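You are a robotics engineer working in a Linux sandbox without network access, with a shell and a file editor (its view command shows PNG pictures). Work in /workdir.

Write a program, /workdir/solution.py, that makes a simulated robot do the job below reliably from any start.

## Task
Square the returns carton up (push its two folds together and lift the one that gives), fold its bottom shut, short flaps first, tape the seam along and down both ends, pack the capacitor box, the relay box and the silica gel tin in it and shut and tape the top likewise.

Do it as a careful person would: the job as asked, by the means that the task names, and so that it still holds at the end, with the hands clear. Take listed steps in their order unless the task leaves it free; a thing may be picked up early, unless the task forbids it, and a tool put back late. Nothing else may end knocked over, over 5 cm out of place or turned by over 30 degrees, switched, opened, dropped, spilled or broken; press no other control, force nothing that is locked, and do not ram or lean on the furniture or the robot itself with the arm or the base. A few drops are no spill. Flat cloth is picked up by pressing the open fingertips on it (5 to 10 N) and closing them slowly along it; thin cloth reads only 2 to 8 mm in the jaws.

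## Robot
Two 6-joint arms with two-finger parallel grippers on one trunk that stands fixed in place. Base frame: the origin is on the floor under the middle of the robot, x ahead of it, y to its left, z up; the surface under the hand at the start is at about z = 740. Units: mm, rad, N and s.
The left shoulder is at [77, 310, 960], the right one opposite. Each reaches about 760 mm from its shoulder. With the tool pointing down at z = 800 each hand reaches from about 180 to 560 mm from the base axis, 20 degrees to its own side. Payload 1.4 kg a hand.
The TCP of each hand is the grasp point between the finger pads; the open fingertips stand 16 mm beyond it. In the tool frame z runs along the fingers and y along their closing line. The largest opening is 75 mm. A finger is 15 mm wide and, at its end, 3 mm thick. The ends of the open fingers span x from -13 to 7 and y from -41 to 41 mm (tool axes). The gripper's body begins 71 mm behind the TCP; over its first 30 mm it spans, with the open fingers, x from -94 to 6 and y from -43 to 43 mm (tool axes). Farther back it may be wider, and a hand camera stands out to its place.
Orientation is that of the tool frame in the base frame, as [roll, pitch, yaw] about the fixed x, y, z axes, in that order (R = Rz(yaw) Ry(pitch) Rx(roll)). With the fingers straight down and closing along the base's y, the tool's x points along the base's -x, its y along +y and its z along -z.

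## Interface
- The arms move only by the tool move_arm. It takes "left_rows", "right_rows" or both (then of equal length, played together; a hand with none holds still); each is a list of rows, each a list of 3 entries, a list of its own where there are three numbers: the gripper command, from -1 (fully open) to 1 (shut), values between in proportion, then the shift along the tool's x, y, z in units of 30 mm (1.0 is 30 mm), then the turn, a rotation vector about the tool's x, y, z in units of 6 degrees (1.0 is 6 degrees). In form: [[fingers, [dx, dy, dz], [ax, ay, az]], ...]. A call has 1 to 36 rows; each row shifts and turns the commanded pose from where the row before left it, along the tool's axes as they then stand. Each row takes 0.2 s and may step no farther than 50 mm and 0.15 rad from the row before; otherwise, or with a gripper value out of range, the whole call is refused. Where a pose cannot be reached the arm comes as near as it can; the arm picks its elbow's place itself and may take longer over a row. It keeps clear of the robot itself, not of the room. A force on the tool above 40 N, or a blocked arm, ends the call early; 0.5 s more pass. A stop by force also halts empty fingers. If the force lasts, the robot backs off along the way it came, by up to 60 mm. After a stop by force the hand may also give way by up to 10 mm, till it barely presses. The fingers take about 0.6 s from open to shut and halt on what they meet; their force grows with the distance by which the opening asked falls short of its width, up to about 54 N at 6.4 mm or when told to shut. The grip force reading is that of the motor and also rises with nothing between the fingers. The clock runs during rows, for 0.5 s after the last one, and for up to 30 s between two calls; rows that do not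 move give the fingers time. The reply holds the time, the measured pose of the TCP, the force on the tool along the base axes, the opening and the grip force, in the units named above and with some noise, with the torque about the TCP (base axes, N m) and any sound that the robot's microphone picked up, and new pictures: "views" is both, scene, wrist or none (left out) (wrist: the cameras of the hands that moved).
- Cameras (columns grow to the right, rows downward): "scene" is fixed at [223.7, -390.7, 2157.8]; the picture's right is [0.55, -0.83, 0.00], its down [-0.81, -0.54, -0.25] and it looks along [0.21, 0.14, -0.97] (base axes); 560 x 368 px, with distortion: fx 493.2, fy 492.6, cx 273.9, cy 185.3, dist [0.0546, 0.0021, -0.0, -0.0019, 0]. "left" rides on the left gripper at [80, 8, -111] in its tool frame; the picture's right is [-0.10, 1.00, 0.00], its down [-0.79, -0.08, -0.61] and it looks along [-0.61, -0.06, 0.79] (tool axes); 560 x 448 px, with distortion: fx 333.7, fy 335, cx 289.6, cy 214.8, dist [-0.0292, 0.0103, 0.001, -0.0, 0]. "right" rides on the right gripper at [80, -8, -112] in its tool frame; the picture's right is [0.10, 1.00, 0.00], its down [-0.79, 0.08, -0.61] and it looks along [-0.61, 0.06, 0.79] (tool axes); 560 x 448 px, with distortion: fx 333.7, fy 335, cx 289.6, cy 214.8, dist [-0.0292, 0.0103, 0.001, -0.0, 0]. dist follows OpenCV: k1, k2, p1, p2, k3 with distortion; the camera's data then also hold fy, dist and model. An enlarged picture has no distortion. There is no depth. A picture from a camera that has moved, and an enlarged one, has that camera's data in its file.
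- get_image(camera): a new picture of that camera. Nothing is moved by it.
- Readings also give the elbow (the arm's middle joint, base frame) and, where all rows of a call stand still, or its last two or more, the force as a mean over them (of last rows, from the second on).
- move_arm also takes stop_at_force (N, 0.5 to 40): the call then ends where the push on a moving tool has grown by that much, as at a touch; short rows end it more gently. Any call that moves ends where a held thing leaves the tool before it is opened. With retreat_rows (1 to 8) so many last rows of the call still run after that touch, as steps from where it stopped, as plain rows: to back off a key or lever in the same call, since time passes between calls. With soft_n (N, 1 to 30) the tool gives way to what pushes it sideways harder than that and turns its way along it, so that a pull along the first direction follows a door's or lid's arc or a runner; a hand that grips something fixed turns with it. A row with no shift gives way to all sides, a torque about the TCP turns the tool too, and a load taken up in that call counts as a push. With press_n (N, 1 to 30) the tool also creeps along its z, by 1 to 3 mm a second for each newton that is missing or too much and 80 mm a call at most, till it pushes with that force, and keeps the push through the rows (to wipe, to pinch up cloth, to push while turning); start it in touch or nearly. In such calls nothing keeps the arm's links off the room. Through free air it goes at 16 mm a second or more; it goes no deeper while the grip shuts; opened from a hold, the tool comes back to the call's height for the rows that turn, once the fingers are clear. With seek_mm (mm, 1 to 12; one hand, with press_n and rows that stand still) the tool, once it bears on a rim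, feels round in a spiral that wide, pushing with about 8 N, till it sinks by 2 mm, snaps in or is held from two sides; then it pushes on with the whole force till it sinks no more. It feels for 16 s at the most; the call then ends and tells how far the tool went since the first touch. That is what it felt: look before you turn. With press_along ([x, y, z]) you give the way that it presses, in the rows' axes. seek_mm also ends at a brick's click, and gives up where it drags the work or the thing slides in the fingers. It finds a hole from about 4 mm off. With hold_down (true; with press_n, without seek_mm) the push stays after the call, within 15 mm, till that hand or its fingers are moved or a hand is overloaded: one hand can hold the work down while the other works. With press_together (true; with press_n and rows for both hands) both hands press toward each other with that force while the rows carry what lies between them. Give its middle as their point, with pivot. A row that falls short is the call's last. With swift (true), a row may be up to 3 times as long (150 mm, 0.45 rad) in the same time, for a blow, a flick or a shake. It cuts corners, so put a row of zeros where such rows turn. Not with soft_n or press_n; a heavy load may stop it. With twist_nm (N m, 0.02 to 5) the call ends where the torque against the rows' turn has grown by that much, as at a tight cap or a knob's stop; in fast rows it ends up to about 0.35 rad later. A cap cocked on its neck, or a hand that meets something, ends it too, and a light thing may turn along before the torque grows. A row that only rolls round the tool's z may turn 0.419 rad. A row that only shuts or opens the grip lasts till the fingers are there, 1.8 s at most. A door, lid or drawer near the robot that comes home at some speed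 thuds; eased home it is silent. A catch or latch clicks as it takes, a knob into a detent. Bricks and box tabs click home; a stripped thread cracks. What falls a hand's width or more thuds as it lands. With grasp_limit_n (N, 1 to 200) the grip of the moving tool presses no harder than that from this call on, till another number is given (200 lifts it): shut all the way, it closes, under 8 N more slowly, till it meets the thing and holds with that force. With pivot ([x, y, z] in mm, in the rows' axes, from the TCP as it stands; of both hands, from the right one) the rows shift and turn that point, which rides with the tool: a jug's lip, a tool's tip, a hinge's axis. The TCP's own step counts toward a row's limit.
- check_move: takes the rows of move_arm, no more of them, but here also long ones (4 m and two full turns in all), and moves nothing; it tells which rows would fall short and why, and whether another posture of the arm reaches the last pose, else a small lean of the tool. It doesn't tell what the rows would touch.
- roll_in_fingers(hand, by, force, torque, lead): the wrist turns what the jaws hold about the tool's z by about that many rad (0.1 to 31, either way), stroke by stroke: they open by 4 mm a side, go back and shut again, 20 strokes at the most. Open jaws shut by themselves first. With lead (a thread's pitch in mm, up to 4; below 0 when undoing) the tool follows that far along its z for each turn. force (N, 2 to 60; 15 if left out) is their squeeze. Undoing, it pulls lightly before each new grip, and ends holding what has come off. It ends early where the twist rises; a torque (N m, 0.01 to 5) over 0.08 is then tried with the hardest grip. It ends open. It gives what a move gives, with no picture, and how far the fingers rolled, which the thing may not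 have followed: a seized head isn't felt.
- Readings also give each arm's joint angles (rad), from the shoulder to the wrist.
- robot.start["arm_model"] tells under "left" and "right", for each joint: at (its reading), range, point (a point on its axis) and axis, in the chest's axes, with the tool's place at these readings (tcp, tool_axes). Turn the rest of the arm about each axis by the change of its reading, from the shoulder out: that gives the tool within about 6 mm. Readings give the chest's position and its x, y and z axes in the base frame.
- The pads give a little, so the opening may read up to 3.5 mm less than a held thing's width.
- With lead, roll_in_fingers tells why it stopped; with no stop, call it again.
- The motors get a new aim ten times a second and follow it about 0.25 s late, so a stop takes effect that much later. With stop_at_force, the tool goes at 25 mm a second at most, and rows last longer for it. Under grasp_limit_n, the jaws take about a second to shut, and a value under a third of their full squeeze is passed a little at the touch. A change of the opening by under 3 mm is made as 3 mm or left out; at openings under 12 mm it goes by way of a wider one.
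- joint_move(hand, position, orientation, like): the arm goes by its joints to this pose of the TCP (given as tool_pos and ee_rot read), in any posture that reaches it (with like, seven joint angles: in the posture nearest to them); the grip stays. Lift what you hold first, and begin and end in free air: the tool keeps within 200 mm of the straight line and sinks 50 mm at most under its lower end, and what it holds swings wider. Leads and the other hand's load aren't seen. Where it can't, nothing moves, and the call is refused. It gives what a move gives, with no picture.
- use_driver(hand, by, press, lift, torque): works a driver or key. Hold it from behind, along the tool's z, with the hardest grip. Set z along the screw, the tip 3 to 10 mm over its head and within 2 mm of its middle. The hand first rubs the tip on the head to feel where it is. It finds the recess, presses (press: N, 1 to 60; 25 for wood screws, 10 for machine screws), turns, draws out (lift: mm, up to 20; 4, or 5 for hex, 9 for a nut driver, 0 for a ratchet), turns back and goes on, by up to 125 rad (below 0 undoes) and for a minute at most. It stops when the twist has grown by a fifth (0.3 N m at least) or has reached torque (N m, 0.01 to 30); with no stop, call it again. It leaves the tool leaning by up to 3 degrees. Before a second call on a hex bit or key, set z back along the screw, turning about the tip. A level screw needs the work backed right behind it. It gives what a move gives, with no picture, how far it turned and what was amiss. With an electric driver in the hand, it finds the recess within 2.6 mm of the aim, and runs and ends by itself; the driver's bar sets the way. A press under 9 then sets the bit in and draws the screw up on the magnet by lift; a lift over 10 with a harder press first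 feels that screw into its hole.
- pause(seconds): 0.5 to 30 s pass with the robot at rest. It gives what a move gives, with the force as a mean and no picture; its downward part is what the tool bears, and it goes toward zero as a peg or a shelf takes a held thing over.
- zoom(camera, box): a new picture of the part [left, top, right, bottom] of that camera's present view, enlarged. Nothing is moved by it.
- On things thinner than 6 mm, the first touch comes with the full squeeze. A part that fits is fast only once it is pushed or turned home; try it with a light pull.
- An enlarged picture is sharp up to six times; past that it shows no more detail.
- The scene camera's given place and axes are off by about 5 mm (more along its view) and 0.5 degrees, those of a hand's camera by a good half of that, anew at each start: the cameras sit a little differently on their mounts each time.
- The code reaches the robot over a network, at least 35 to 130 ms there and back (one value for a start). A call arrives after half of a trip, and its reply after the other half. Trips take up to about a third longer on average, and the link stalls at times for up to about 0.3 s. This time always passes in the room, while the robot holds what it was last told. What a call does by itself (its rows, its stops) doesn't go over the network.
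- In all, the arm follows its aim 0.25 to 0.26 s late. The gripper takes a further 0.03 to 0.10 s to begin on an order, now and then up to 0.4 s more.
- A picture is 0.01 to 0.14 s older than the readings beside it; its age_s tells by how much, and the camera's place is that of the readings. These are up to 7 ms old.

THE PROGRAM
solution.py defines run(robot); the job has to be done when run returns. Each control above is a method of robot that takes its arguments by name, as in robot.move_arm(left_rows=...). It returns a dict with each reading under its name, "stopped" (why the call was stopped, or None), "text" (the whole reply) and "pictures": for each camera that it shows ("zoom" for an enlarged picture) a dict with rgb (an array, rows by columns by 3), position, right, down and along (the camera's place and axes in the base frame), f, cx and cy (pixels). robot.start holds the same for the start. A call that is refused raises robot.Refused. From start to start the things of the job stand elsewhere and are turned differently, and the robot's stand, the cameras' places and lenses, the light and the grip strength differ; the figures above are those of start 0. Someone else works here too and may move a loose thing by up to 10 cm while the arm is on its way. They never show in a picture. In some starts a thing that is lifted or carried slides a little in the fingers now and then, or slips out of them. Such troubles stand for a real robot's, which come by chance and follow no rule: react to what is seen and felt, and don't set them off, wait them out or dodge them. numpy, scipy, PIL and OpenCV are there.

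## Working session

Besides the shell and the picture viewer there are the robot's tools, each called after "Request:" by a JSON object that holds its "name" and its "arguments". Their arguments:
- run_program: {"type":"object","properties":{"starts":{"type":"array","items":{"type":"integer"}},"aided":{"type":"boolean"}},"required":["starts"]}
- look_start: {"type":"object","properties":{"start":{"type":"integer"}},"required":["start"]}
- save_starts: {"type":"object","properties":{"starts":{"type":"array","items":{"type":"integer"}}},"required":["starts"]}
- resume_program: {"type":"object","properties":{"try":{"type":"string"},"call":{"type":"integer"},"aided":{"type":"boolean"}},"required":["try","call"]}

Start 0 reads:
clock: 0.0
left_tool_pos: [270.5, 447.5, 1008.7]
left_ee_rot: [3.133, 0.0, -3.14]
left_wrist_force: [0.9, 0.5, 0.7]
left_ft_torque: [-0.02, -0.04, 0.0]
left_grip_width: 75.0
left_gripper_force: 0.1
left_joint angles: [-0.524, 0.084, 0.0, 1.625, 1.428, 1.578, -0.52]
left_elbow: [95.9, 321.0, 1223.0]
right_tool_pos: [308.6, -128.2, 963.2]
right_ee_rot: [3.137, 0.002, -3.14]
right_wrist_force: [-0.3, -0.1, -0.4]
right_ft_torque: [-0.02, 0.03, -0.05]
right_grip_width: 75.0
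right_gripper_force: 0.1
right_joint angles: [0.529, 0.255, 0.0, 1.604, 1.279, 1.567, 0.527]
right_elbow: [134.9, -255.9, 1215.0]
chest position: [-0.1, 0.1, 960.2]
chest axes: [[1.0, -0.0002, 0.0], [0.0002, 1.0, 0.0], [0.0, 0.0, 1.0]]
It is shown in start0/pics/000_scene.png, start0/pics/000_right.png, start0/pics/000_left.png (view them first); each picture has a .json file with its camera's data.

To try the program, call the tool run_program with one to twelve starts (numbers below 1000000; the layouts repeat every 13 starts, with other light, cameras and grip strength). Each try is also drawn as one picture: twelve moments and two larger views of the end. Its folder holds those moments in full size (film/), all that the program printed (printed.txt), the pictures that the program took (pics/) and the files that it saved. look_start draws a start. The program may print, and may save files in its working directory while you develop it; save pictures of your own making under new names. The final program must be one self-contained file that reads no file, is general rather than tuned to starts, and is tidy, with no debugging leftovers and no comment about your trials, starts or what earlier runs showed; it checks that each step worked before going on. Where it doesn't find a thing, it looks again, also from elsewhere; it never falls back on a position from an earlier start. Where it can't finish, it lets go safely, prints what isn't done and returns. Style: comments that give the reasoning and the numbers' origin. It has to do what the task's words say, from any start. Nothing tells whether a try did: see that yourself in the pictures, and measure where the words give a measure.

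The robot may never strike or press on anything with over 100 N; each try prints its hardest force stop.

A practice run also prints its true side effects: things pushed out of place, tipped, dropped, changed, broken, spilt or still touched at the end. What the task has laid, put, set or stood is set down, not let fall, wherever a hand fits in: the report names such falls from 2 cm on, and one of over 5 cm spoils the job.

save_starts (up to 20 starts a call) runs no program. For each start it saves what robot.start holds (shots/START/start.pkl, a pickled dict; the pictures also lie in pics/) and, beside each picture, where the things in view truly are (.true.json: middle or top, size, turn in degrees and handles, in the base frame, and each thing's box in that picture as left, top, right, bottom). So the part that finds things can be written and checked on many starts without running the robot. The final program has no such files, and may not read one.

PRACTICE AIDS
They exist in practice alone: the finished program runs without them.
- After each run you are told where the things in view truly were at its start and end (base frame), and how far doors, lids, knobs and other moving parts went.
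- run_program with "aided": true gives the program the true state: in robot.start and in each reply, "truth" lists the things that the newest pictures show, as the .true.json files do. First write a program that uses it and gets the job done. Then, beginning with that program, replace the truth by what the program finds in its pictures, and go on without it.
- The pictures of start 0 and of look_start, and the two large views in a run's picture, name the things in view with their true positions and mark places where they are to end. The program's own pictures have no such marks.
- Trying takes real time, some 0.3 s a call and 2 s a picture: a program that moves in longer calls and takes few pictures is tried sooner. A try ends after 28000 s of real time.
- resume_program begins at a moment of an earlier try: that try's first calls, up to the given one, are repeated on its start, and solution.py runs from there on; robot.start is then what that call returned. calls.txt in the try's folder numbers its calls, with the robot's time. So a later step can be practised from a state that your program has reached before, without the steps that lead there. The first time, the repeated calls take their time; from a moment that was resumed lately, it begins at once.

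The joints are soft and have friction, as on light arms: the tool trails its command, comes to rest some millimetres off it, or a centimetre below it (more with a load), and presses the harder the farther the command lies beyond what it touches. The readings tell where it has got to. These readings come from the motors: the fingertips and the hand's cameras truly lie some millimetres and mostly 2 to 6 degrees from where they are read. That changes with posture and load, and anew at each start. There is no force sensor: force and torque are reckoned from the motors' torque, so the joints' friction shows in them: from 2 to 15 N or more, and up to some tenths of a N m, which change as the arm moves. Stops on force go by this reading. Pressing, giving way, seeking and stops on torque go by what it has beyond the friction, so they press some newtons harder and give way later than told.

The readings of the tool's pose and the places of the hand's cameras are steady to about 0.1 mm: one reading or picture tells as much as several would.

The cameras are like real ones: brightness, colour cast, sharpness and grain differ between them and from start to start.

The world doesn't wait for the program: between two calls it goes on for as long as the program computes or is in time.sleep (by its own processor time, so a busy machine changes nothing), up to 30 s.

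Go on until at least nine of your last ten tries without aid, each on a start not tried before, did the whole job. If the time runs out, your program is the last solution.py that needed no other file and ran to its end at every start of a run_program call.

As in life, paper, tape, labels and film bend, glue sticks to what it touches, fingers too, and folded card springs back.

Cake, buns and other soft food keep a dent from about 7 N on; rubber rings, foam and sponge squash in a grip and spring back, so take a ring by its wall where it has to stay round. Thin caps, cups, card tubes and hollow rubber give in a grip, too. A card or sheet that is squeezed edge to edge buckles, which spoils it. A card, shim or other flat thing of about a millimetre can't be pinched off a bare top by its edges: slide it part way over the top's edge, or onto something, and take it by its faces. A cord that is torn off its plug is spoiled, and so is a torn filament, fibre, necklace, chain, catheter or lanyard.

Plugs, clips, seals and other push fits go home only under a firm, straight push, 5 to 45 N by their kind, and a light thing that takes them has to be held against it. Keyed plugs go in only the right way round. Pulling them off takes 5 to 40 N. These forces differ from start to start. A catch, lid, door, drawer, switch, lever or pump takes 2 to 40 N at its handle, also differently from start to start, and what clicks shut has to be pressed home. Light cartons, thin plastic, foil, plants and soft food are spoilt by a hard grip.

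```bash
cd /workdir; ls -laR . | head -50; cat start0/pics/*.json; nproc; free -g; python3 -V
```

```text
.:
total 16
drwxr-xr-x  4 agent agent 4096 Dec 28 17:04 .
drwxr-xr-x 22 root  root  4096 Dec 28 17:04 ..
drwxr-xr-x  2 agent agent 4096 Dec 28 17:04 pics
drwxr-xr-x  3 agent agent 4096 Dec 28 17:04 start0

./pics:
total 8
drwxr-xr-x 2 agent agent 4096 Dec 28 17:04 .
drwxr-xr-x 4 agent agent 4096 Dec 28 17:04 ..

./start0:
total 12
drwxr-xr-x 3 agent agent 4096 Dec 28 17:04 .
drwxr-xr-x 4 agent agent 4096 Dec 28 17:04 ..
drwxr-xr-x 2 agent agent 4096 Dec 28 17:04 pics

./start0/pics:
total 1064
drwxr-xr-x 2 agent agent   4096 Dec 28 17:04 .
drwxr-xr-x 3 agent agent   4096 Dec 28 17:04 ..
-rw-r--r-- 1 agent agent    271 Jan  1  1970 000_left.json
-rw-r--r-- 1 agent agent 346277 Jan  1  1970 000_left.png
-rw-r--r-- 1 agent agent    270 Jan  1  1970 000_right.json
-rw-r--r-- 1 agent agent 396376 Jan  1  1970 000_right.png
-rw-r--r-- 1 agent agent    273 Jan  1  1970 000_scene.json
-rw-r--r-- 1 agent agent 321136 Jan  1  1970 000_scene.png
{"position": [190.0, 453.4, 1120.5], "right": [0.0957, 0.9953, 0.0085], "down": [0.7875, -0.0809, 0.611], "along": [0.6088, -0.0517, -0.7917], "f": 333.7, "cx": 289.6, "cy": 214.8, "fy": 335.0, "dist": [-0.0292, 0.0103, 0.001, -0.0, 0], "model": "radial", "age_s": 0.029}{"position": [228.2, -135.0, 1074.9], "right": [-0.0978, 0.9952, 0.0055], "down": [0.7874, 0.0739, 0.612], "along": [0.6087, 0.0642, -0.7909], "f": 333.7, "cx": 289.6, "cy": 214.8, "fy": 335.0, "dist": [-0.0292, 0.0103, 0.001, -0.0, 0], "model": "radial", "age_s": 0.04}{"position": [223.7, -390.7, 2157.8], "right": [0.5544, -0.8322, 0.0], "down": [-0.8051, -0.5363, -0.2533], "along": [0.2108, 0.1405, -0.9674], "f": 493.2, "cx": 273.9, "cy": 185.3, "fy": 492.6, "dist": [0.0546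, 0.0021, -0.0, -0.0019, 0], "model": "radial", "age_s": 0.062}2
               total        used        free      shared  buff/cache   available
Mem:               3           0           3           0           0           3
Swap:              0           0           0
Python 3.13.15
```

View /workdir/start0/pics/000_scene.png

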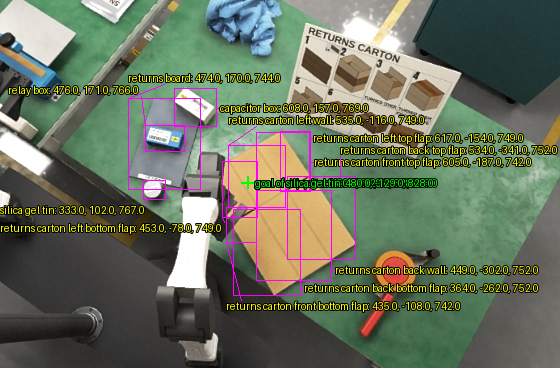

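View /workdir/start0/pics/000_right.png

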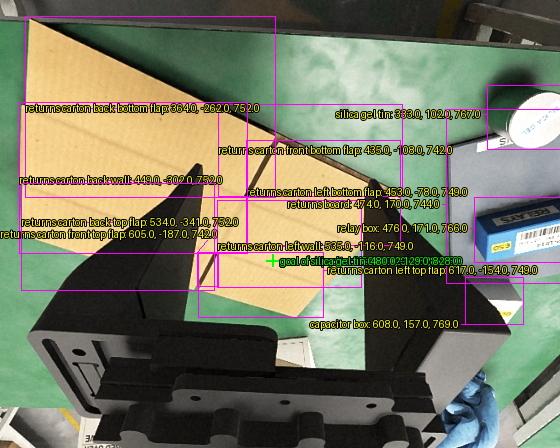

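View /workdir/start0/pics/000_left.png

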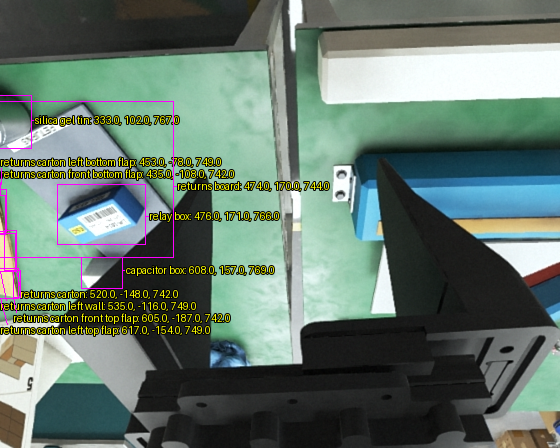

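Request:
{"name": "save_starts", "arguments": {"starts": [0,1,2,3,4,5,6,7,8,9,10,11,12]}}

```text
shots/0: start.pkl, pics/000_scene.true.json, pics/000_right.true.json, pics/000_left.true.json
shots/1: start.pkl, pics/000_scene.true.json, pics/000_right.true.json, pics/000_left.true.json
shots/2: start.pkl, pics/000_scene.true.json, pics/000_right.true.json, pics/000_left.true.json
shots/3: start.pkl, pics/000_scene.true.json, pics/000_right.true.json, pics/000_left.true.json
shots/4: start.pkl, pics/000_scene.true.json, pics/000_right.true.json, pics/000_left.true.json
shots/5: start.pkl, pics/000_scene.true.json, pics/000_right.true.json, pics/000_left.true.json
shots/6: start.pkl, pics/000_scene.true.json, pics/000_right.true.json, pics/000_left.true.json
shots/7: start.pkl, pics/000_scene.true.json, pics/000_right.true.json, pics/000_left.true.json
shots/8: start.pkl, pics/000_scene.true.json, pics/000_right.true.json, pics/000_left.true.json
shots/9: start.pkl, pics/000_scene.true.json, pics/000_right.true.json, pics/000_left.true.json
shots/10: start.pkl, pics/000_scene.true.json, pics/000_right.true.json, pics/000_left.true.json
shots/11: start.pkl, pics/000_scene.true.json, pics/000_right.true.json, pics/000_left.true.json
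shots/12: start.pkl, pics/000_scene.true.json, pics/000_right.true.json, pics/000_left.true.json
```

```bash
cd /workdir; ls -R shots/0; python3 -c "
import json,pickle
d=json.load(open('shots/0/pics/000_scene.true.json'))
for x in (d if isinstance(d,list) else d.items()): print(x)
s=pickle.load(open('shots/0/start.pkl','rb'))
for k,v in s.items():
    if k=='pictures':
        for c,p in v.items(): print(c,{a:(b if a!='rgb' else b.shape) for a,b in p.items()})
    else: print(k,':',v)
"; pip list 2>/dev/null
```

```text
shots/0:
pics
start.pkl

shots/0/pics:
000_left.json
000_left.png
000_left.true.json
000_right.json
000_right.png
000_right.true.json
000_scene.json
000_scene.png
000_scene.true.json
('time_s', 0.0)
('things', [{'name': 'returns carton', 'centre': [520.0, -148.0, 742.0], 'size': [240.0, 101.0, 4.0], 'yaw': -115.0, 'tilt': 0, 'foot_top_z': [740.0, 743.0]}, {'name': 'capacitor box', 'centre': [608.0, 157.0, 769.0], 'size': [110.0, 54.0, 42.0], 'yaw': 88.0, 'tilt': 0, 'foot_top_z': [748.0, 790.0], 'box': [174, 88, 216, 126]}, {'name': 'returns carton inside', 'top': [480.0, -129.0, 828.0], 'size': [228.0, 158.0], 'yaw': -115.0}, {'name': 'relay box', 'centre': [476.0, 171.0, 766.0], 'size': [100.0, 48.0, 36.0], 'yaw': -70.0, 'tilt': 0, 'foot_top_z': [748.0, 784.0], 'box': [145, 125, 184, 151]}, {'name': 'silica gel tin', 'centre': [333.0, 102.0, 767.0], 'size': [52.0, 52.0, 47.0], 'yaw': -41.0, 'tilt': 10, 'foot_top_z': [738.0, 797.0], 'box': [143, 180, 165, 199]}, {'name': 'returns carton front bottom flap', 'centre': [435.0, -108.0, 742.0], 'handles': [[420.0, -58.0, 742.0]], 'moves': 'turns', 'axis': [0.42, 0.91, 0.0], 'pivot': [474.0, -126.0, 742.0], 'now': 0.0, 'shut_open': [90.0, 0.0], 'box': [226, 207, 256, 242]}, {'name': 'returns carton back bottom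 flap', 'centre': [364.0, -262.0, 752.0], 'handles': [[316.0, -283.0, 752.0]], 'moves': 'turns', 'axis': [-0.42, -0.91, 0.0], 'pivot': [403.0, -280.0, 752.0], 'now': 0.0, 'shut_open': [90.0, 0.0], 'box': [233, 209, 300, 295]}, {'name': 'returns carton left bottom flap', 'centre': [453.0, -78.0, 749.0], 'handles': [[410.0, -88.0, 750.0]], 'moves': 'turns', 'axis': [-0.42, -0.91, 0.03], 'pivot': [492.0, -96.0, 749.0], 'now': 0.0, 'shut_open': [90.0, 0.0], 'box': [222, 161, 257, 217]}, {'name': 'returns carton back wall', 'centre': [449.0, -302.0, 752.0], 'moves': 'turns', 'axis': [-0.91, 0.42, 0.0], 'pivot': [398.0, -411.0, 750.0], 'now': 178.0, 'shut_open': [90.0, 0.0], 'box': [256, 190, 331, 280]}, {'name': 'returns carton left wall', 'centre': [535.0, -116.0, 749.0], 'moves': 'turns', 'axis': [-0.91, 0.42, 0.0], 'pivot': [499.0, -193.0, 750.0], 'now': 2.0, 'shut_open': [90.0, 0.0], 'box': [228, 145, 285, 207]}, {'name': 'returns carton front top flap', 'centre': [605.0, -187.0, 742.0], 'handles': [[637.0, -202.0, 742.0]], 'moves': 'turns', 'axis': [-0.42, -0.91, 0.0], 'pivot': [566.0, -169.0, 742.0], 'now': 0.0, 'shut_open': [90.0, 0.0], 'box': [280, 131, 310, 191]}, {'name': 'returns carton back top flap', 'centre': [534.0, -341.0, 752.0], 'handles': [[565.0, -356.0, 752.0]], 'moves': 'turns', 'axis': [0.42, 0.91, 0.0], 'pivot': [495.0, -323.0, 752.0], 'now': 0.0, 'shut_open': [90.0, 0.0], 'box': [287, 176, 355, 259]}, {'name': 'returns carton left top flap', 'centre': [617.0, -154.0, 749.0], 'handles': [[648.0, -168.0, 749.0]], 'moves': 'turns', 'axis': [0.42, 0.91, -0.03], 'pivot': [577.0, -135.0, 749.0], 'now': 0.0, 'shut_open': [90.0, 0.0], 'box': [256, 132, 309, 190]}, {'name': 'returns board', 'centre': [474.0, 170.0, 744.0], 'size': [160.0, 260.0, 8.0], 'yaw': -70.0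, 'tilt': 0, 'foot_top_z': [740.0, 748.0], 'box': [128, 98, 200, 189]}])
stopped : None
text : clock: 0.0
left_tool_pos: [270.5, 447.5, 1008.7]
left_ee_rot: [3.133, 0.0, -3.14]
left_wrist_force: [0.9, 0.5, 0.7]
left_ft_torque: [-0.02, -0.04, 0.0]
left_grip_width: 75.0
left_gripper_force: 0.1
left_joint angles: [-0.524, 0.084, 0.0, 1.625, 1.428, 1.578, -0.52]
left_elbow: [95.9, 321.0, 1223.0]
right_tool_pos: [308.6, -128.2, 963.2]
right_ee_rot: [3.137, 0.002, -3.14]
right_wrist_force: [-0.3, -0.1, -0.4]
right_ft_torque: [-0.02, 0.03, -0.05]
right_grip_width: 75.0
right_gripper_force: 0.1
right_joint angles: [0.529, 0.255, 0.0, 1.604, 1.279, 1.567, 0.527]
right_elbow: [134.9, -255.9, 1215.0]
chest position: [-0.1, 0.1, 960.2]
chest axes: [[1.0, -0.0002, 0.0], [0.0002, 1.0, 0.0], [0.0, 0.0, 1.0]]
clock : 0.0
left_tool_pos : [270.5, 447.5, 1008.7]
left_ee_rot : [3.133, 0.0, -3.14]
left_wrist_force : [0.9, 0.5, 0.7]
left_ft_torque : [-0.02, -0.04, 0.0]
left_grip_width : 75.0
left_gripper_force : 0.1
left_joint angles : [-0.524, 0.084, 0.0, 1.625, 1.428, 1.578, -0.52]
left_elbow : [95.9, 321.0, 1223.0]
right_tool_pos : [308.6, -128.2, 963.2]
right_ee_rot : [3.137, 0.002, -3.14]
right_wrist_force : [-0.3, -0.1, -0.4]
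right_ft_torque : [-0.02, 0.03, -0.05]
right_grip_width : 75.0
right_gripper_force : 0.1
right_joint angles : [0.529, 0.255, 0.0, 1.604, 1.279, 1.567, 0.527]
right_elbow : [134.9, -255.9, 1215.0]
chest position : [-0.1, 0.1, 960.2]
chest axes : [[1.0, -0.0002, 0.0], [0.0002, 1.0, 0.0], [0.0, 0.0, 1.0]]
scene {'position': array([ 223.7, -390.7, 2157.8]), 'right': array([ 0.5544, -0.8322,  0.    ]), 'down': array([-0.8051, -0.5363, -0.2533]), 'along': array([ 0.2108,  0.1405, -0.9674]), 'f': 493.2, 'cx': 273.9, 'cy': 185.3, 'fy': 492.6, 'dist': array([ 0.0546,  0.0021, -0.    , -0.0019,  0.    ]), 'model': 'radial', 'age_s': 0.062, 'rgb': (368, 560, 3)}
right {'position': array([ 228.2, -135. , 1074.9]), 'right': array([-0.0978,  0.9952,  0.0055]), 'down': array([0.7874, 0.0739, 0.612 ]), 'along': array([ 0.6087,  0.0642, -0.7909]), 'f': 333.7, 'cx': 289.6, 'cy': 214.8, 'fy': 335.0, 'dist': array([-0.0292,  0.0103,  0.001 , -0.    ,  0.    ]), 'model': 'radial', 'age_s': 0.04, 'rgb': (448, 560, 3)}
left {'position': array([ 190. ,  453.4, 1120.5]), 'right': array([0.0957, 0.9953, 0.0085]), 'down': array([ 0.7875, -0.0809,  0.611 ]), 'along': array([ 0.6088, -0.0517, -0.7917]), 'f': 333.7, 'cx': 289.6, 'cy': 214.8, 'fy': 335.0, 'dist': array([-0.0292,  0.0103,  0.001 , -0.    ,  0.    ]), 'model': 'radial', 'age_s': 0.029, 'rgb': (448, 560, 3)}
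arm_model : {'left': {'at': [-0.5229, 0.08325, 0.0, 1.62525, 1.4282, 1.5776, -0.52028], 'range': [[-2.58309, 3.01942], [-1.53589, 2.05949], [0.0, 0.0], [0.03491, 3.05433], [-1.53589, 1.53589], [0.03491, 3.10669], [-2.05949, 2.05949]], 'point': [[60.0, 300.0, -40.9], [77.3, 310.0, 0.0], [77.3, 310.0, 0.0], [96.4, 320.9, 263.1], [313.7, 446.2, 288.9], [348.3, 466.2, 215.1], [314.1, 446.7, 179.6]], 'axis': [[0.0, 0.0, -1.0], [-0.4994, 0.8664, 0.0], [0.0, 0.0, 0.0], [-0.4994, 0.8664, 0.0], [-0.4994, 0.8664, 0.0], [0.8664, 0.4994, 0.0048], [-0.0008, -0.0083, 1.0]], 'slides': [False, False, False, False, False, False, False], 'tcp': [270.2, 447.7, 48.6], 'tool_axes': [[-1.0, -0.0026, -0.0008], [-0.0026, 1.0, 0.0083], [0.0008, 0.0083, -1.0]]}, 'right': {'at': [0.52918, 0.25464, 0.0, 1.60326, 1.28002, 1.56643, 0.52779], 'range': [[-2.58309, 3.01942], [-1.53589, 2.05949], [0.0, 0.0], [0.03491, 3.05433], [-1.53589, 1.53589], [0.03491, 3.10669], [-2.05949, 2.05949]], 'point': [[60.0, -300.0, -40.9], [77.3, -289.9, 0.0], [77.3, -289.9, 0.0], [134.7, -256.3, 255.5], [352.2, -129.1, 243.7], [386.5, -109.1, 169.8], [352.4, -128.8, 134.4]], 'axis': [[0.0, 0.0, 1.0], [-0.5048, 0.8632, 0.0], [0.0, 0.0, 0.0], [-0.5048, 0.8632, 0.0], [-0.5048, 0.8632, 0.0], [-0.8632, -0.5048, -0.0036], [0.0009, 0.0056, -1.0]], 'slides': [False, False, False, False, False, False, False], 'tcp': [308.6, -128.1, 3.3], 'tool_axes': [[-1.0, -0.0013, -0.0009], [-0.0013, 1.0, 0.0056], [0.0009, 0.0056, -1.0]]}}
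```

```bash
cd /workdir; pip list 2>/dev/null | head -30; python3 -c "
import cv2,numpy as np,pickle
ims=[]
for i in range(13):
    s=pickle.load(open(f'shots/{i}/start.pkl','rb'))
    im=s['pictures']['scene']['rgb'][:,:,::-1].copy()
    cv2.putText(im,str(i),(5,25),0,1,(0,0,255),2)
    ims.append(im)
    print(i,im.shape,s['pictures']['scene']['position'],s['pictures']['scene']['along'],s['left_tool_pos'],s['right_tool_pos'],s['chest position'])
while len(ims)%3: ims.append(ims[0]*0)
g=np.vstack([np.hstack(ims[i:i+3]) for i in range(0,len(ims),3)])
cv2.imwrite('/tmp/all.png',g[:368*3]);cv2.imwrite('/tmp/all2.png',g[368*3:])
cv2.imwrite('/tmp/s0.png',cv2.resize(ims[0],None,fx=3,fy=3,interpolation=cv2.INTER_CUBIC))
import json
for i in range(13):
    d=json.load(open(f'shots/{i}/pics/000_scene.true.json'))
    print(i)
    for t in d['things']:
        if 'size' in t: print('   ',t['name'],t.get('centre',t.get('top')),t['size'],t['yaw'],t.get('tilt'))
"
```

```text
0 (368, 560, 3) [ 223.7 -390.7 2157.8] [ 0.2108  0.1405 -0.9674] [270.5, 447.5, 1008.7] [308.6, -128.2, 963.2] [-0.1, 0.1, 960.2]
1 (368, 560, 3) [ 178.  -630.3 1532.5] [ 0.3004  0.5417 -0.785 ] [313.4, 113.1, 964.5] [299.6, -146.8, 963.1] [0.1, 0.2, 960.2]
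2 (368, 560, 3) [ 481.   146.2 1738.5] [ 0.0438 -0.2385 -0.9702] [322.7, 89.7, 963.3] [286.1, -171.9, 1004.4] [0.1, 0.1, 960.1]
3 (368, 560, 3) [ 325.3  105.1 1863.1] [ 0.146  -0.274  -0.9506] [279.7, 435.0, 1001.1] [353.0, -177.5, 964.1] [-0.0, 0.0, 960.1]
4 (368, 560, 3) [ 319.3 -507.6 1767.6] [ 0.1738  0.2021 -0.9638] [270.6, 40.4, 984.6] [303.7, -252.2, 963.3] [0.0, 0.0, 960.0]
5 (368, 560, 3) [ 322.6  121.4 1856.5] [ 0.1439 -0.2349 -0.9613] [269.6, 450.8, 961.8] [302.0, -142.0, 964.1] [0.0, 0.0, 960.0]
6 (368, 560, 3) [ 332.3  166.  1838.8] [ 0.2154 -0.1393 -0.9665] [228.5, 498.2, 964.2] [269.8, -46.7, 1006.8] [-0.2, 0.2, 960.0]
7 (368, 560, 3) [ 210.9 -359.  1731.7] [ 0.1606  0.2462 -0.9558] [318.1, 100.6, 963.5] [253.3, -103.8, 1024.3] [0.0, -0.0, 960.0]
8 (368, 560, 3) [ 324.1  416.  2120.1] [ 0.0992 -0.407  -0.908 ] [295.9, 405.2, 982.3] [318.1, -233.8, 1030.9] [0.1, 0.1, 959.8]
9 (368, 560, 3) [ 315.8  250.4 1804.1] [ 0.1506 -0.4114 -0.8989] [307.0, 379.4, 961.7] [347.2, -316.4, 964.2] [-0.1, 0.0, 959.9]
10 (368, 560, 3) [ 283.8  124.  1776.7] [ 0.1845 -0.2727 -0.9442] [304.3, 137.3, 1020.5] [292.4, -160.5, 1017.6] [0.2, -0.3, 960.0]
11 (368, 560, 3) [ 429.2  -92.6 1778.3] [ 0.13   -0.0395 -0.9907] [312.7, 117.4, 963.5] [339.3, -202.2, 963.1] [-0.1, -0.1, 960.2]
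12 (368, 560, 3) [ 219.9  109.2 1857.9] [ 0.3083 -0.0704 -0.9487] [271.3, 447.1, 962.7] [344.3, -193.9, 964.2] [0.1, 0.0, 960.0]
0
    returns carton [520.0, -148.0, 742.0] [240.0, 101.0, 4.0] -115.0 0
    capacitor box [608.0, 157.0, 769.0] [110.0, 54.0, 42.0] 88.0 0
    returns carton inside [480.0, -129.0, 828.0] [228.0, 158.0] -115.0 None
    relay box [476.0, 171.0, 766.0] [100.0, 48.0, 36.0] -70.0 0
    silica gel tin [333.0, 102.0, 767.0] [52.0, 52.0, 47.0] -41.0 10
    returns board [474.0, 170.0, 744.0] [160.0, 260.0, 8.0] -70.0 0
1
    returns carton [414.0, -127.0, 742.0] [240.0, 101.0, 4.0] -115.0 0
    capacitor box [470.0, 149.0, 769.0] [110.0, 54.0, 42.0] 34.0 0
    returns carton inside [374.0, -108.0, 828.0] [228.0, 158.0] -115.0 None
    relay box [350.0, 190.0, 766.0] [100.0, 48.0, 36.0] -103.0 0
    silica gel tin [309.0, 97.0, 768.0] [52.0, 52.0, 47.0] 163.0 11
    returns board [348.0, 191.0, 744.0] [160.0, 260.0, 8.0] -103.0 0
2
    returns carton [487.0, -145.0, 742.0] [240.0, 101.0, 4.0] -102.0 0
    capacitor box [422.0, 82.0, 767.0] [110.0, 54.0, 42.0] -87.0 8
    returns carton inside [443.0, -137.0, 828.0] [228.0, 158.0] -102.0 None
    relay box [549.0, 168.0, 766.0] [100.0, 48.0, 36.0] -68.0 0
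    silica gel tin [411.0, 208.0, 770.0] [52.0, 52.0, 47.0] -26.0 18
    returns board [547.0, 168.0, 744.0] [160.0, 260.0, 8.0] -68.0 0
3
    returns carton [476.0, -154.0, 742.0] [240.0, 101.0, 4.0] -54.0 0
    capacitor box [585.0, 170.0, 769.0] [110.0, 54.0, 42.0] 16.0 0
    returns carton inside [440.0, -180.0, 828.0] [228.0, 158.0] -54.0 None
    relay box [505.0, 101.0, 766.0] [100.0, 48.0, 36.0] -76.0 0
    silica gel tin [374.0, 95.0, 771.0] [52.0, 52.0, 47.0] 38.0 0
    returns board [503.0, 101.0, 744.0] [160.0, 260.0, 8.0] -76.0 0
4
    returns carton [429.0, -274.0, 742.0] [240.0, 101.0, 4.0] -98.0 0
    capacitor box [499.0, -38.0, 769.0] [110.0, 54.0, 42.0] -115.0 0
    returns carton inside [385.0, -268.0, 828.0] [228.0, 158.0] -98.0 None
    relay box [448.0, 64.0, 766.0] [100.0, 48.0, 36.0] -110.0 0
    silica gel tin [293.0, 137.0, 763.0] [52.0, 52.0, 47.0] 147.0 0
    returns board [446.0, 65.0, 744.0] [160.0, 260.0, 8.0] -110.0 0
5
    returns carton [468.0, -130.0, 742.0] [240.0, 101.0, 4.0] -85.0 0
    capacitor box [630.0, 83.0, 769.0] [110.0, 54.0, 42.0] -83.0 0
    returns carton inside [424.0, -133.0, 828.0] [228.0, 158.0] -85.0 None
    relay box [538.0, 147.0, 766.0] [100.0, 48.0, 36.0] -92.0 0
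    silica gel tin [425.0, 216.0, 771.0] [52.0, 52.0, 47.0] 142.0 0
    returns board [536.0, 147.0, 744.0] [160.0, 260.0, 8.0] -92.0 0
6
    returns carton [491.0, -7.0, 742.0] [240.0, 101.0, 4.0] -85.0 0
    capacitor box [599.0, 328.0, 769.0] [110.0, 54.0, 42.0] -21.0 0
    returns carton inside [446.0, -11.0, 828.0] [228.0, 158.0] -85.0 None
    relay box [494.0, 263.0, 766.0] [100.0, 48.0, 36.0] -79.0 0
    silica gel tin [611.0, 190.0, 769.0] [52.0, 52.0, 47.0] -178.0 14
    returns board [492.0, 263.0, 744.0] [160.0, 260.0, 8.0] -79.0 0
7
    returns carton [315.0, -110.0, 742.0] [240.0, 101.0, 4.0] -92.0 0
    capacitor box [507.0, 168.0, 769.0] [110.0, 54.0, 42.0] -67.0 0
    returns carton inside [271.0, -108.0, 828.0] [228.0, 158.0] -92.0 None
    relay box [387.0, 141.0, 766.0] [100.0, 48.0, 36.0] -81.0 0
    silica gel tin [274.0, 119.0, 771.0] [52.0, 52.0, 47.0] 143.0 0
    returns board [385.0, 141.0, 744.0] [160.0, 260.0, 8.0] -81.0 0
8
    returns carton [435.0, -225.0, 742.0] [240.0, 101.0, 4.0] -92.0 0
    capacitor box [573.0, 7.0, 769.0] [110.0, 54.0, 42.0] 3.0 0
    returns carton inside [390.0, -223.0, 828.0] [228.0, 158.0] -92.0 None
    relay box [480.0, 104.0, 766.0] [100.0, 48.0, 36.0] -108.0 0
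    silica gel tin [401.0, 76.0, 771.0] [52.0, 52.0, 47.0] 65.0 0
    returns board [478.0, 105.0, 744.0] [160.0, 260.0, 8.0] -108.0 0
9
    returns carton [453.0, -290.0, 742.0] [240.0, 101.0, 4.0] -6.0 0
    capacitor box [602.0, 11.0, 768.0] [110.0, 54.0, 42.0] -33.0 6
    returns carton inside [448.0, -335.0, 828.0] [228.0, 158.0] -6.0 None
    relay box [466.0, 74.0, 766.0] [100.0, 48.0, 36.0] -95.0 0
    silica gel tin [348.0, 63.0, 771.0] [52.0, 52.0, 47.0] 110.0 0
    returns board [464.0, 74.0, 744.0] [160.0, 260.0, 8.0] -95.0 0
    red tape gun [504.0, -667.0, 769.0] [307.0, 125.0, 58.0] 16.0 0
10
    returns carton [425.0, -95.0, 742.0] [240.0, 101.0, 4.0] -68.0 0
    capacitor box [579.0, 131.0, 769.0] [110.0, 54.0, 42.0] 138.0 7
    returns carton inside [383.0, -112.0, 828.0] [228.0, 158.0] -68.0 None
    relay box [448.0, 200.0, 766.0] [100.0, 48.0, 36.0] -92.0 0
    silica gel tin [369.0, 128.0, 771.0] [52.0, 52.0, 47.0] -112.0 0
    returns board [446.0, 200.0, 744.0] [160.0, 260.0, 8.0] -92.0 0
11
    capacitor box [646.0, 77.0, 769.0] [110.0, 54.0, 42.0] -45.0 0
    returns carton inside [475.0, -140.0, 828.0] [228.0, 158.0] -90.0 None
    relay box [532.0, 140.0, 766.0] [100.0, 48.0, 36.0] -90.0 0
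    silica gel tin [417.0, 123.0, 771.0] [52.0, 52.0, 47.0] 75.0 0
    returns board [530.0, 140.0, 744.0] [160.0, 260.0, 8.0] -90.0 0
12
    returns carton [480.0, -142.0, 742.0] [240.0, 101.0, 4.0] -91.0 0
    capacitor box [714.0, 235.0, 765.0] [110.0, 54.0, 42.0] -141.0 4
    returns carton inside [435.0, -142.0, 828.0] [228.0, 158.0] -91.0 None
    relay box [562.0, 145.0, 766.0] [100.0, 48.0, 36.0] -66.0 0
    silica gel tin [528.0, 26.0, 768.0] [52.0, 52.0, 47.0] 131.0 13
```

View /tmp/all.png

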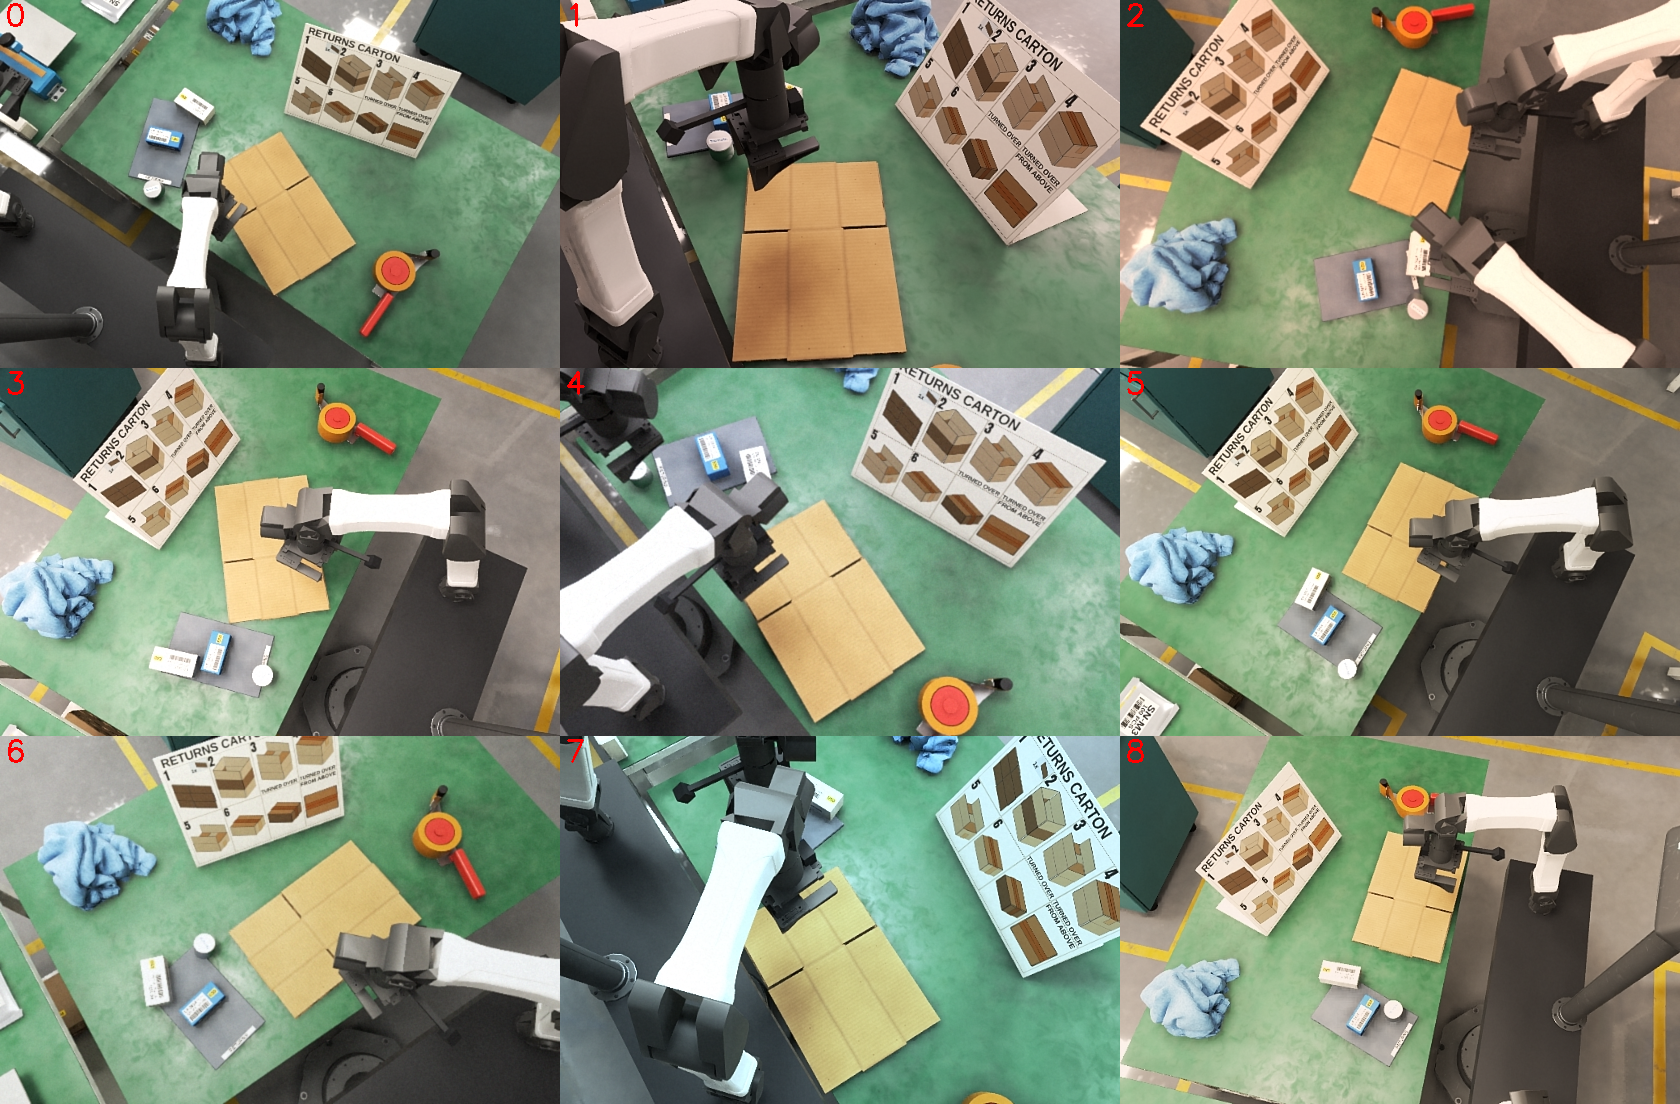

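View /tmp/s0.png

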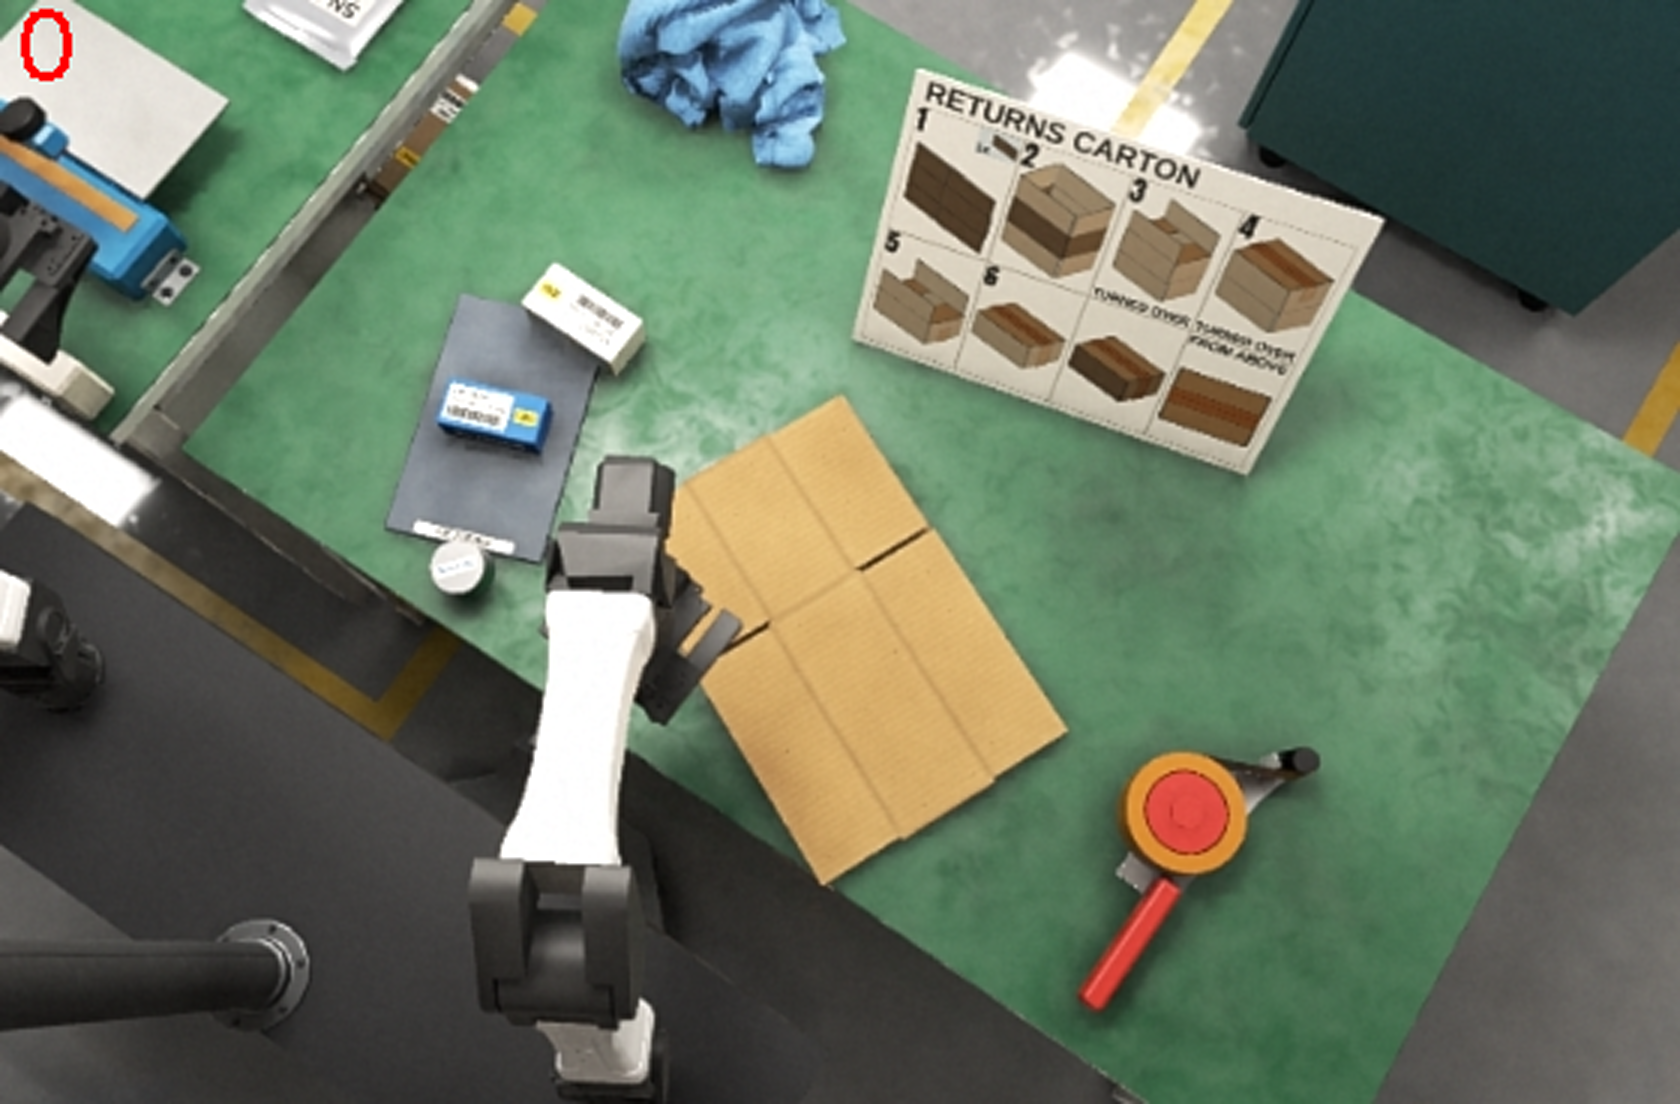

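View /tmp/all2.png

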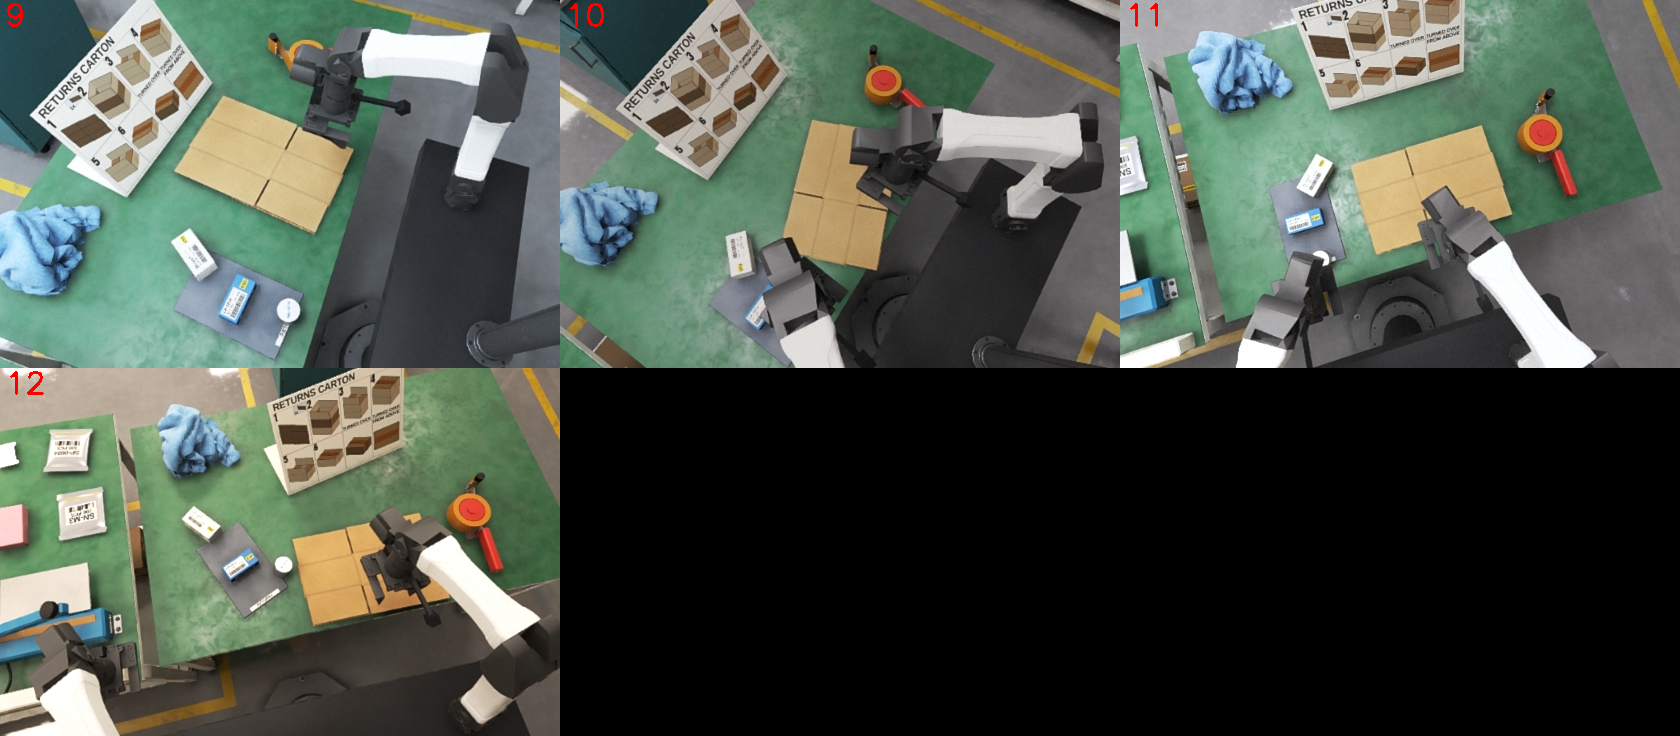

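```bash
cd /workdir; cat > solution.py <<'E'
import numpy as np, cv2, time, os, sys
def run(robot):
    print(os.getcwd(), sys.version, os.listdir('.'))
    print([a for a in dir(robot) if not a.startswith('_')])
    print(robot.start.get('truth'))
    for n,b in dict(card1=[280,20,380,85],card2=[365,45,465,110],card3=[280,70,380,135],card4=[350,95,450,160],gun=[340,240,460,340],gun2=[370,243,445,303],cart=[210,125,365,300],goods=[120,80,230,205]).items():
        r=robot.zoom(camera='scene',box=b)
        p=r['pictures']['zoom']
        print(n,r.keys(),{k:(v if k!='rgb' else v.shape) for k,v in p.items()})
        print(r['text'])
        cv2.imwrite(n+'.png',p['rgb'][:,:,::-1])
    print(r.get('truth'))
    r=robot.check_move(right_rows=[[-1,[0,-10,0],[0,0,0]],[-1,[0,-10,0],[0,0,0]],[-1,[0,-10,0],[0,0,0]]])
    print(r)
E
```

```text
(no output)
```

Request:
{"name": "run_program", "arguments": {"starts": [0], "aided": true}}

```text
start 0: the program ran to its end; ended at 1 s after 9 calls; force stops 0; side effects: none; picture: runs/002_start0/film.png
truly, at the start (base frame, mm): returns carton middle [520.0, -148.0, 742.0], turned -115.0 degrees; capacitor box middle [608.0, 157.0, 769.0], turned 88.0 degrees; returns carton inside top [480.0, -129.0, 828.0], turned -115.0 degrees; relay box middle [476.0, 171.0, 766.0], turned -70.0 degrees; silica gel tin middle [333.0, 102.0, 767.0], turned -41.0 degrees; returns carton front bottom flap middle [435.0, -108.0, 742.0], turned to 0.0 degrees (shut 90.0, open 0.0); returns carton back bottom flap middle [364.0, -262.0, 752.0], turned to 0.0 degrees (shut 90.0, open 0.0); returns carton left bottom flap middle [453.0, -78.0, 749.0], turned to 0.0 degrees (shut 90.0, open 0.0); returns carton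 back wall middle [449.0, -302.0, 752.0], turned to 178.0 degrees (shut 90.0, open 0.0); returns carton left wall middle [535.0, -116.0, 749.0], turned to 2.0 degrees (shut 90.0, open 0.0); returns carton front top flap middle [605.0, -187.0, 742.0], turned to 0.0 degrees (shut 90.0, open 0.0); returns carton back top flap middle [534.0, -341.0, 752.0], turned to 0.0 degrees (shut 90.0, open 0.0); returns carton left top flap middle [617.0, -154.0, 749.0], turned to 0.0 degrees (shut 90.0, open 0.0); returns board middle [474.0, 170.0, 744.0], turned -70.0 degrees
truly, at the end (base frame, mm): returns carton middle [520.0, -148.0, 742.0], turned -115.0 degrees; capacitor box middle [608.0, 157.0, 769.0], turned 88.0 degrees; returns carton inside top [480.0, -129.0, 828.0], turned -115.0 degrees; relay box middle [476.0, 171.0, 766.0], turned -70.0 degrees; silica gel tin middle [333.0, 102.0, 767.0], turned -41.0 degrees; returns carton front bottom flap middle [435.0, -108.0, 742.0], turned to 0.0 degrees (shut 90.0, open 0.0); returns carton back bottom flap middle [364.0, -262.0, 752.0], turned to 0.0 degrees (shut 90.0, open 0.0); returns carton left bottom flap middle [453.0, -78.0, 749.0], turned to 0.0 degrees (shut 90.0, open 0.0); returns carton back wall middle [449.0, -302.0, 752.0], turned to 178.0 degrees (shut 90.0, open 0.0); returns carton left wall middle [535.0, -116.0, 749.0], turned to 2.0 degrees (shut 90.0, open 0.0); returns carton front top flap middle [605.0, -187.0, 742.0], turned to 0.0 degrees (shut 90.0, open 0.0); returns carton back top flap middle [534.0, -341.0, 752.0], turned to 0.0 degrees (shut 90.0, open 0.0); returns carton left top flap middle [617.0, -154.0, 749.0], turned to 0.0 degrees (shut 90.0, open 0.0); returns board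 middle [474.0, 170.0, 744.0], turned -70.0 degrees
truly, parts that move: returns carton front bottom flap turns from 90 (shut) to 0 (open) degrees: 0 at the start, 0 to 0 on the way, 0 at the end; returns carton back bottom flap turns from 90 (shut) to 0 (open) degrees: 0 at the start, 0 to 0 on the way, 0 at the end; returns carton left bottom flap turns from 90 (shut) to 0 (open) degrees: 0 at the start, 0 to 0 on the way, 0 at the end; returns carton back wall turns from 90 (shut) to 0 (open) degrees: 178 at the start, 178 to 178 on the way, 178 at the end; returns carton left wall turns from 90 (shut) to 0 (open) degrees: 2 at the start, 2 to 2 on the way, 2 at the end; returns carton front top flap turns from 90 (shut) to 0 (open) degrees: 0 at the start, 0 to 0 on the way, 0 at the end; returns carton back top flap turns from 90 (shut) to 0 (open) degrees: 0 at the start, 0 to 0 on the way, 0 at the end; returns carton left top flap turns from 90 (shut) to 0 (open) degrees: 0 at the start, 0 to 0 on the way, 0 at the end
: 0, 'foot_top_z': [740.0, 743.0]}, {'name': 'capacitor box', 'centre': [608.0, 157.0, 769.0], 'size': [110.0, 54.0, 42.0], 'yaw': 88.0, 'tilt': 0, 'foot_top_z': [748.0, 790.0]}, {'name': 'returns carton inside', 'top': [480.0, -129.0, 828.0], 'size': [228.0, 158.0], 'yaw': -115.0}, {'name': 'relay box', 'centre': [476.0, 171.0, 766.0], 'size': [100.0, 48.0, 36.0], 'yaw': -70.0, 'tilt': 0, 'foot_top_z': [748.0, 784.0]}, {'name': 'silica gel tin', 'centre': [333.0, 102.0, 767.0], 'size': [52.0, 52.0, 47.0], 'yaw': -41.0, 'tilt': 10, 'foot_top_z': [738.0, 797.0]}, {'name': 'returns carton front bottom flap', 'centre': [435.0, -108.0, 742.0], 'handles': [[420.0, -58.0, 742.0]], 'moves': 'turns', 'axis': [0.42, 0.91, 0.0], 'pivot': [474.0, -126.0, 742.0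], 'now': 0.0, 'shut_open': [90.0, 0.0]}, {'name': 'returns carton back bottom flap', 'centre': [364.0, -262.0, 752.0], 'handles': [[316.0, -283.0, 752.0]], 'moves': 'turns', 'axis': [-0.42, -0.91, 0.0], 'pivot': [403.0, -280.0, 752.0], 'now': 0.0, 'shut_open': [90.0, 0.0]}, {'name': 'returns carton left bottom flap', 'centre': [453.0, -78.0, 749.0], 'handles': [[410.0, -88.0, 750.0]], 'moves': 'turns', 'axis': [-0.42, -0.91, 0.03], 'pivot': [492.0, -96.0, 749.0], 'now': 0.0, 'shut_open': [90.0, 0.0]}, {'name': 'returns carton back wall', 'centre': [449.0, -302.0, 752.0], 'moves': 'turns', 'axis': [-0.91, 0.42, 0.0], 'pivot': [398.0, -411.0, 750.0], 'now': 178.0, 'shut_open': [90.0, 0.0]}, {'name': 'returns carton left wall', 'centre': [535.0, -116.0, 749.0], 'moves': 'turns', 'axis': [-0.91, 0.42, 0.0], 'pivot': [499.0, -193.0, 750.0], 'now': 2.0, 'shut_open': [90.0, 0.0]}, {'name': 'returns carton front top flap', 'centre': [605.0, -187.0, 742.0], 'handles': [[637.0, -202.0, 742.0]], 'moves': 'turns', 'axis': [-0.42, -0.91, 0.0], 'pivot': [566.0, -169.0, 742.0], 'now': 0.0, 'shut_open': [90.0, 0.0]}, {'name': 'returns carton back top flap', 'centre': [534.0, -341.0, 752.0], 'handles': [[565.0, -356.0, 752.0]], 'moves': 'turns', 'axis': [0.42, 0.91, 0.0], 'pivot': [495.0, -323.0, 752.0], 'now': 0.0, 'shut_open': [90.0, 0.0]}, {'name': 'returns carton left top flap', 'centre': [617.0, -154.0, 749.0], 'handles': [[648.0, -168.0, 749.0]], 'moves': 'turns', 'axis': [0.42, 0.91, -0.03], 'pivot': [577.0, -135.0, 749.0], 'now': 0.0, 'shut_open': [90.0, 0.0]}, {'name': 'returns board', 'centre': [474.0, 170.0, 744.0], 'size': [160.0, 260.0, 8.0], 'yaw': -70.0, 'tilt': 0, 'foot_top_z': [740.0, 748.0]}], 'pictures': {}}
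```

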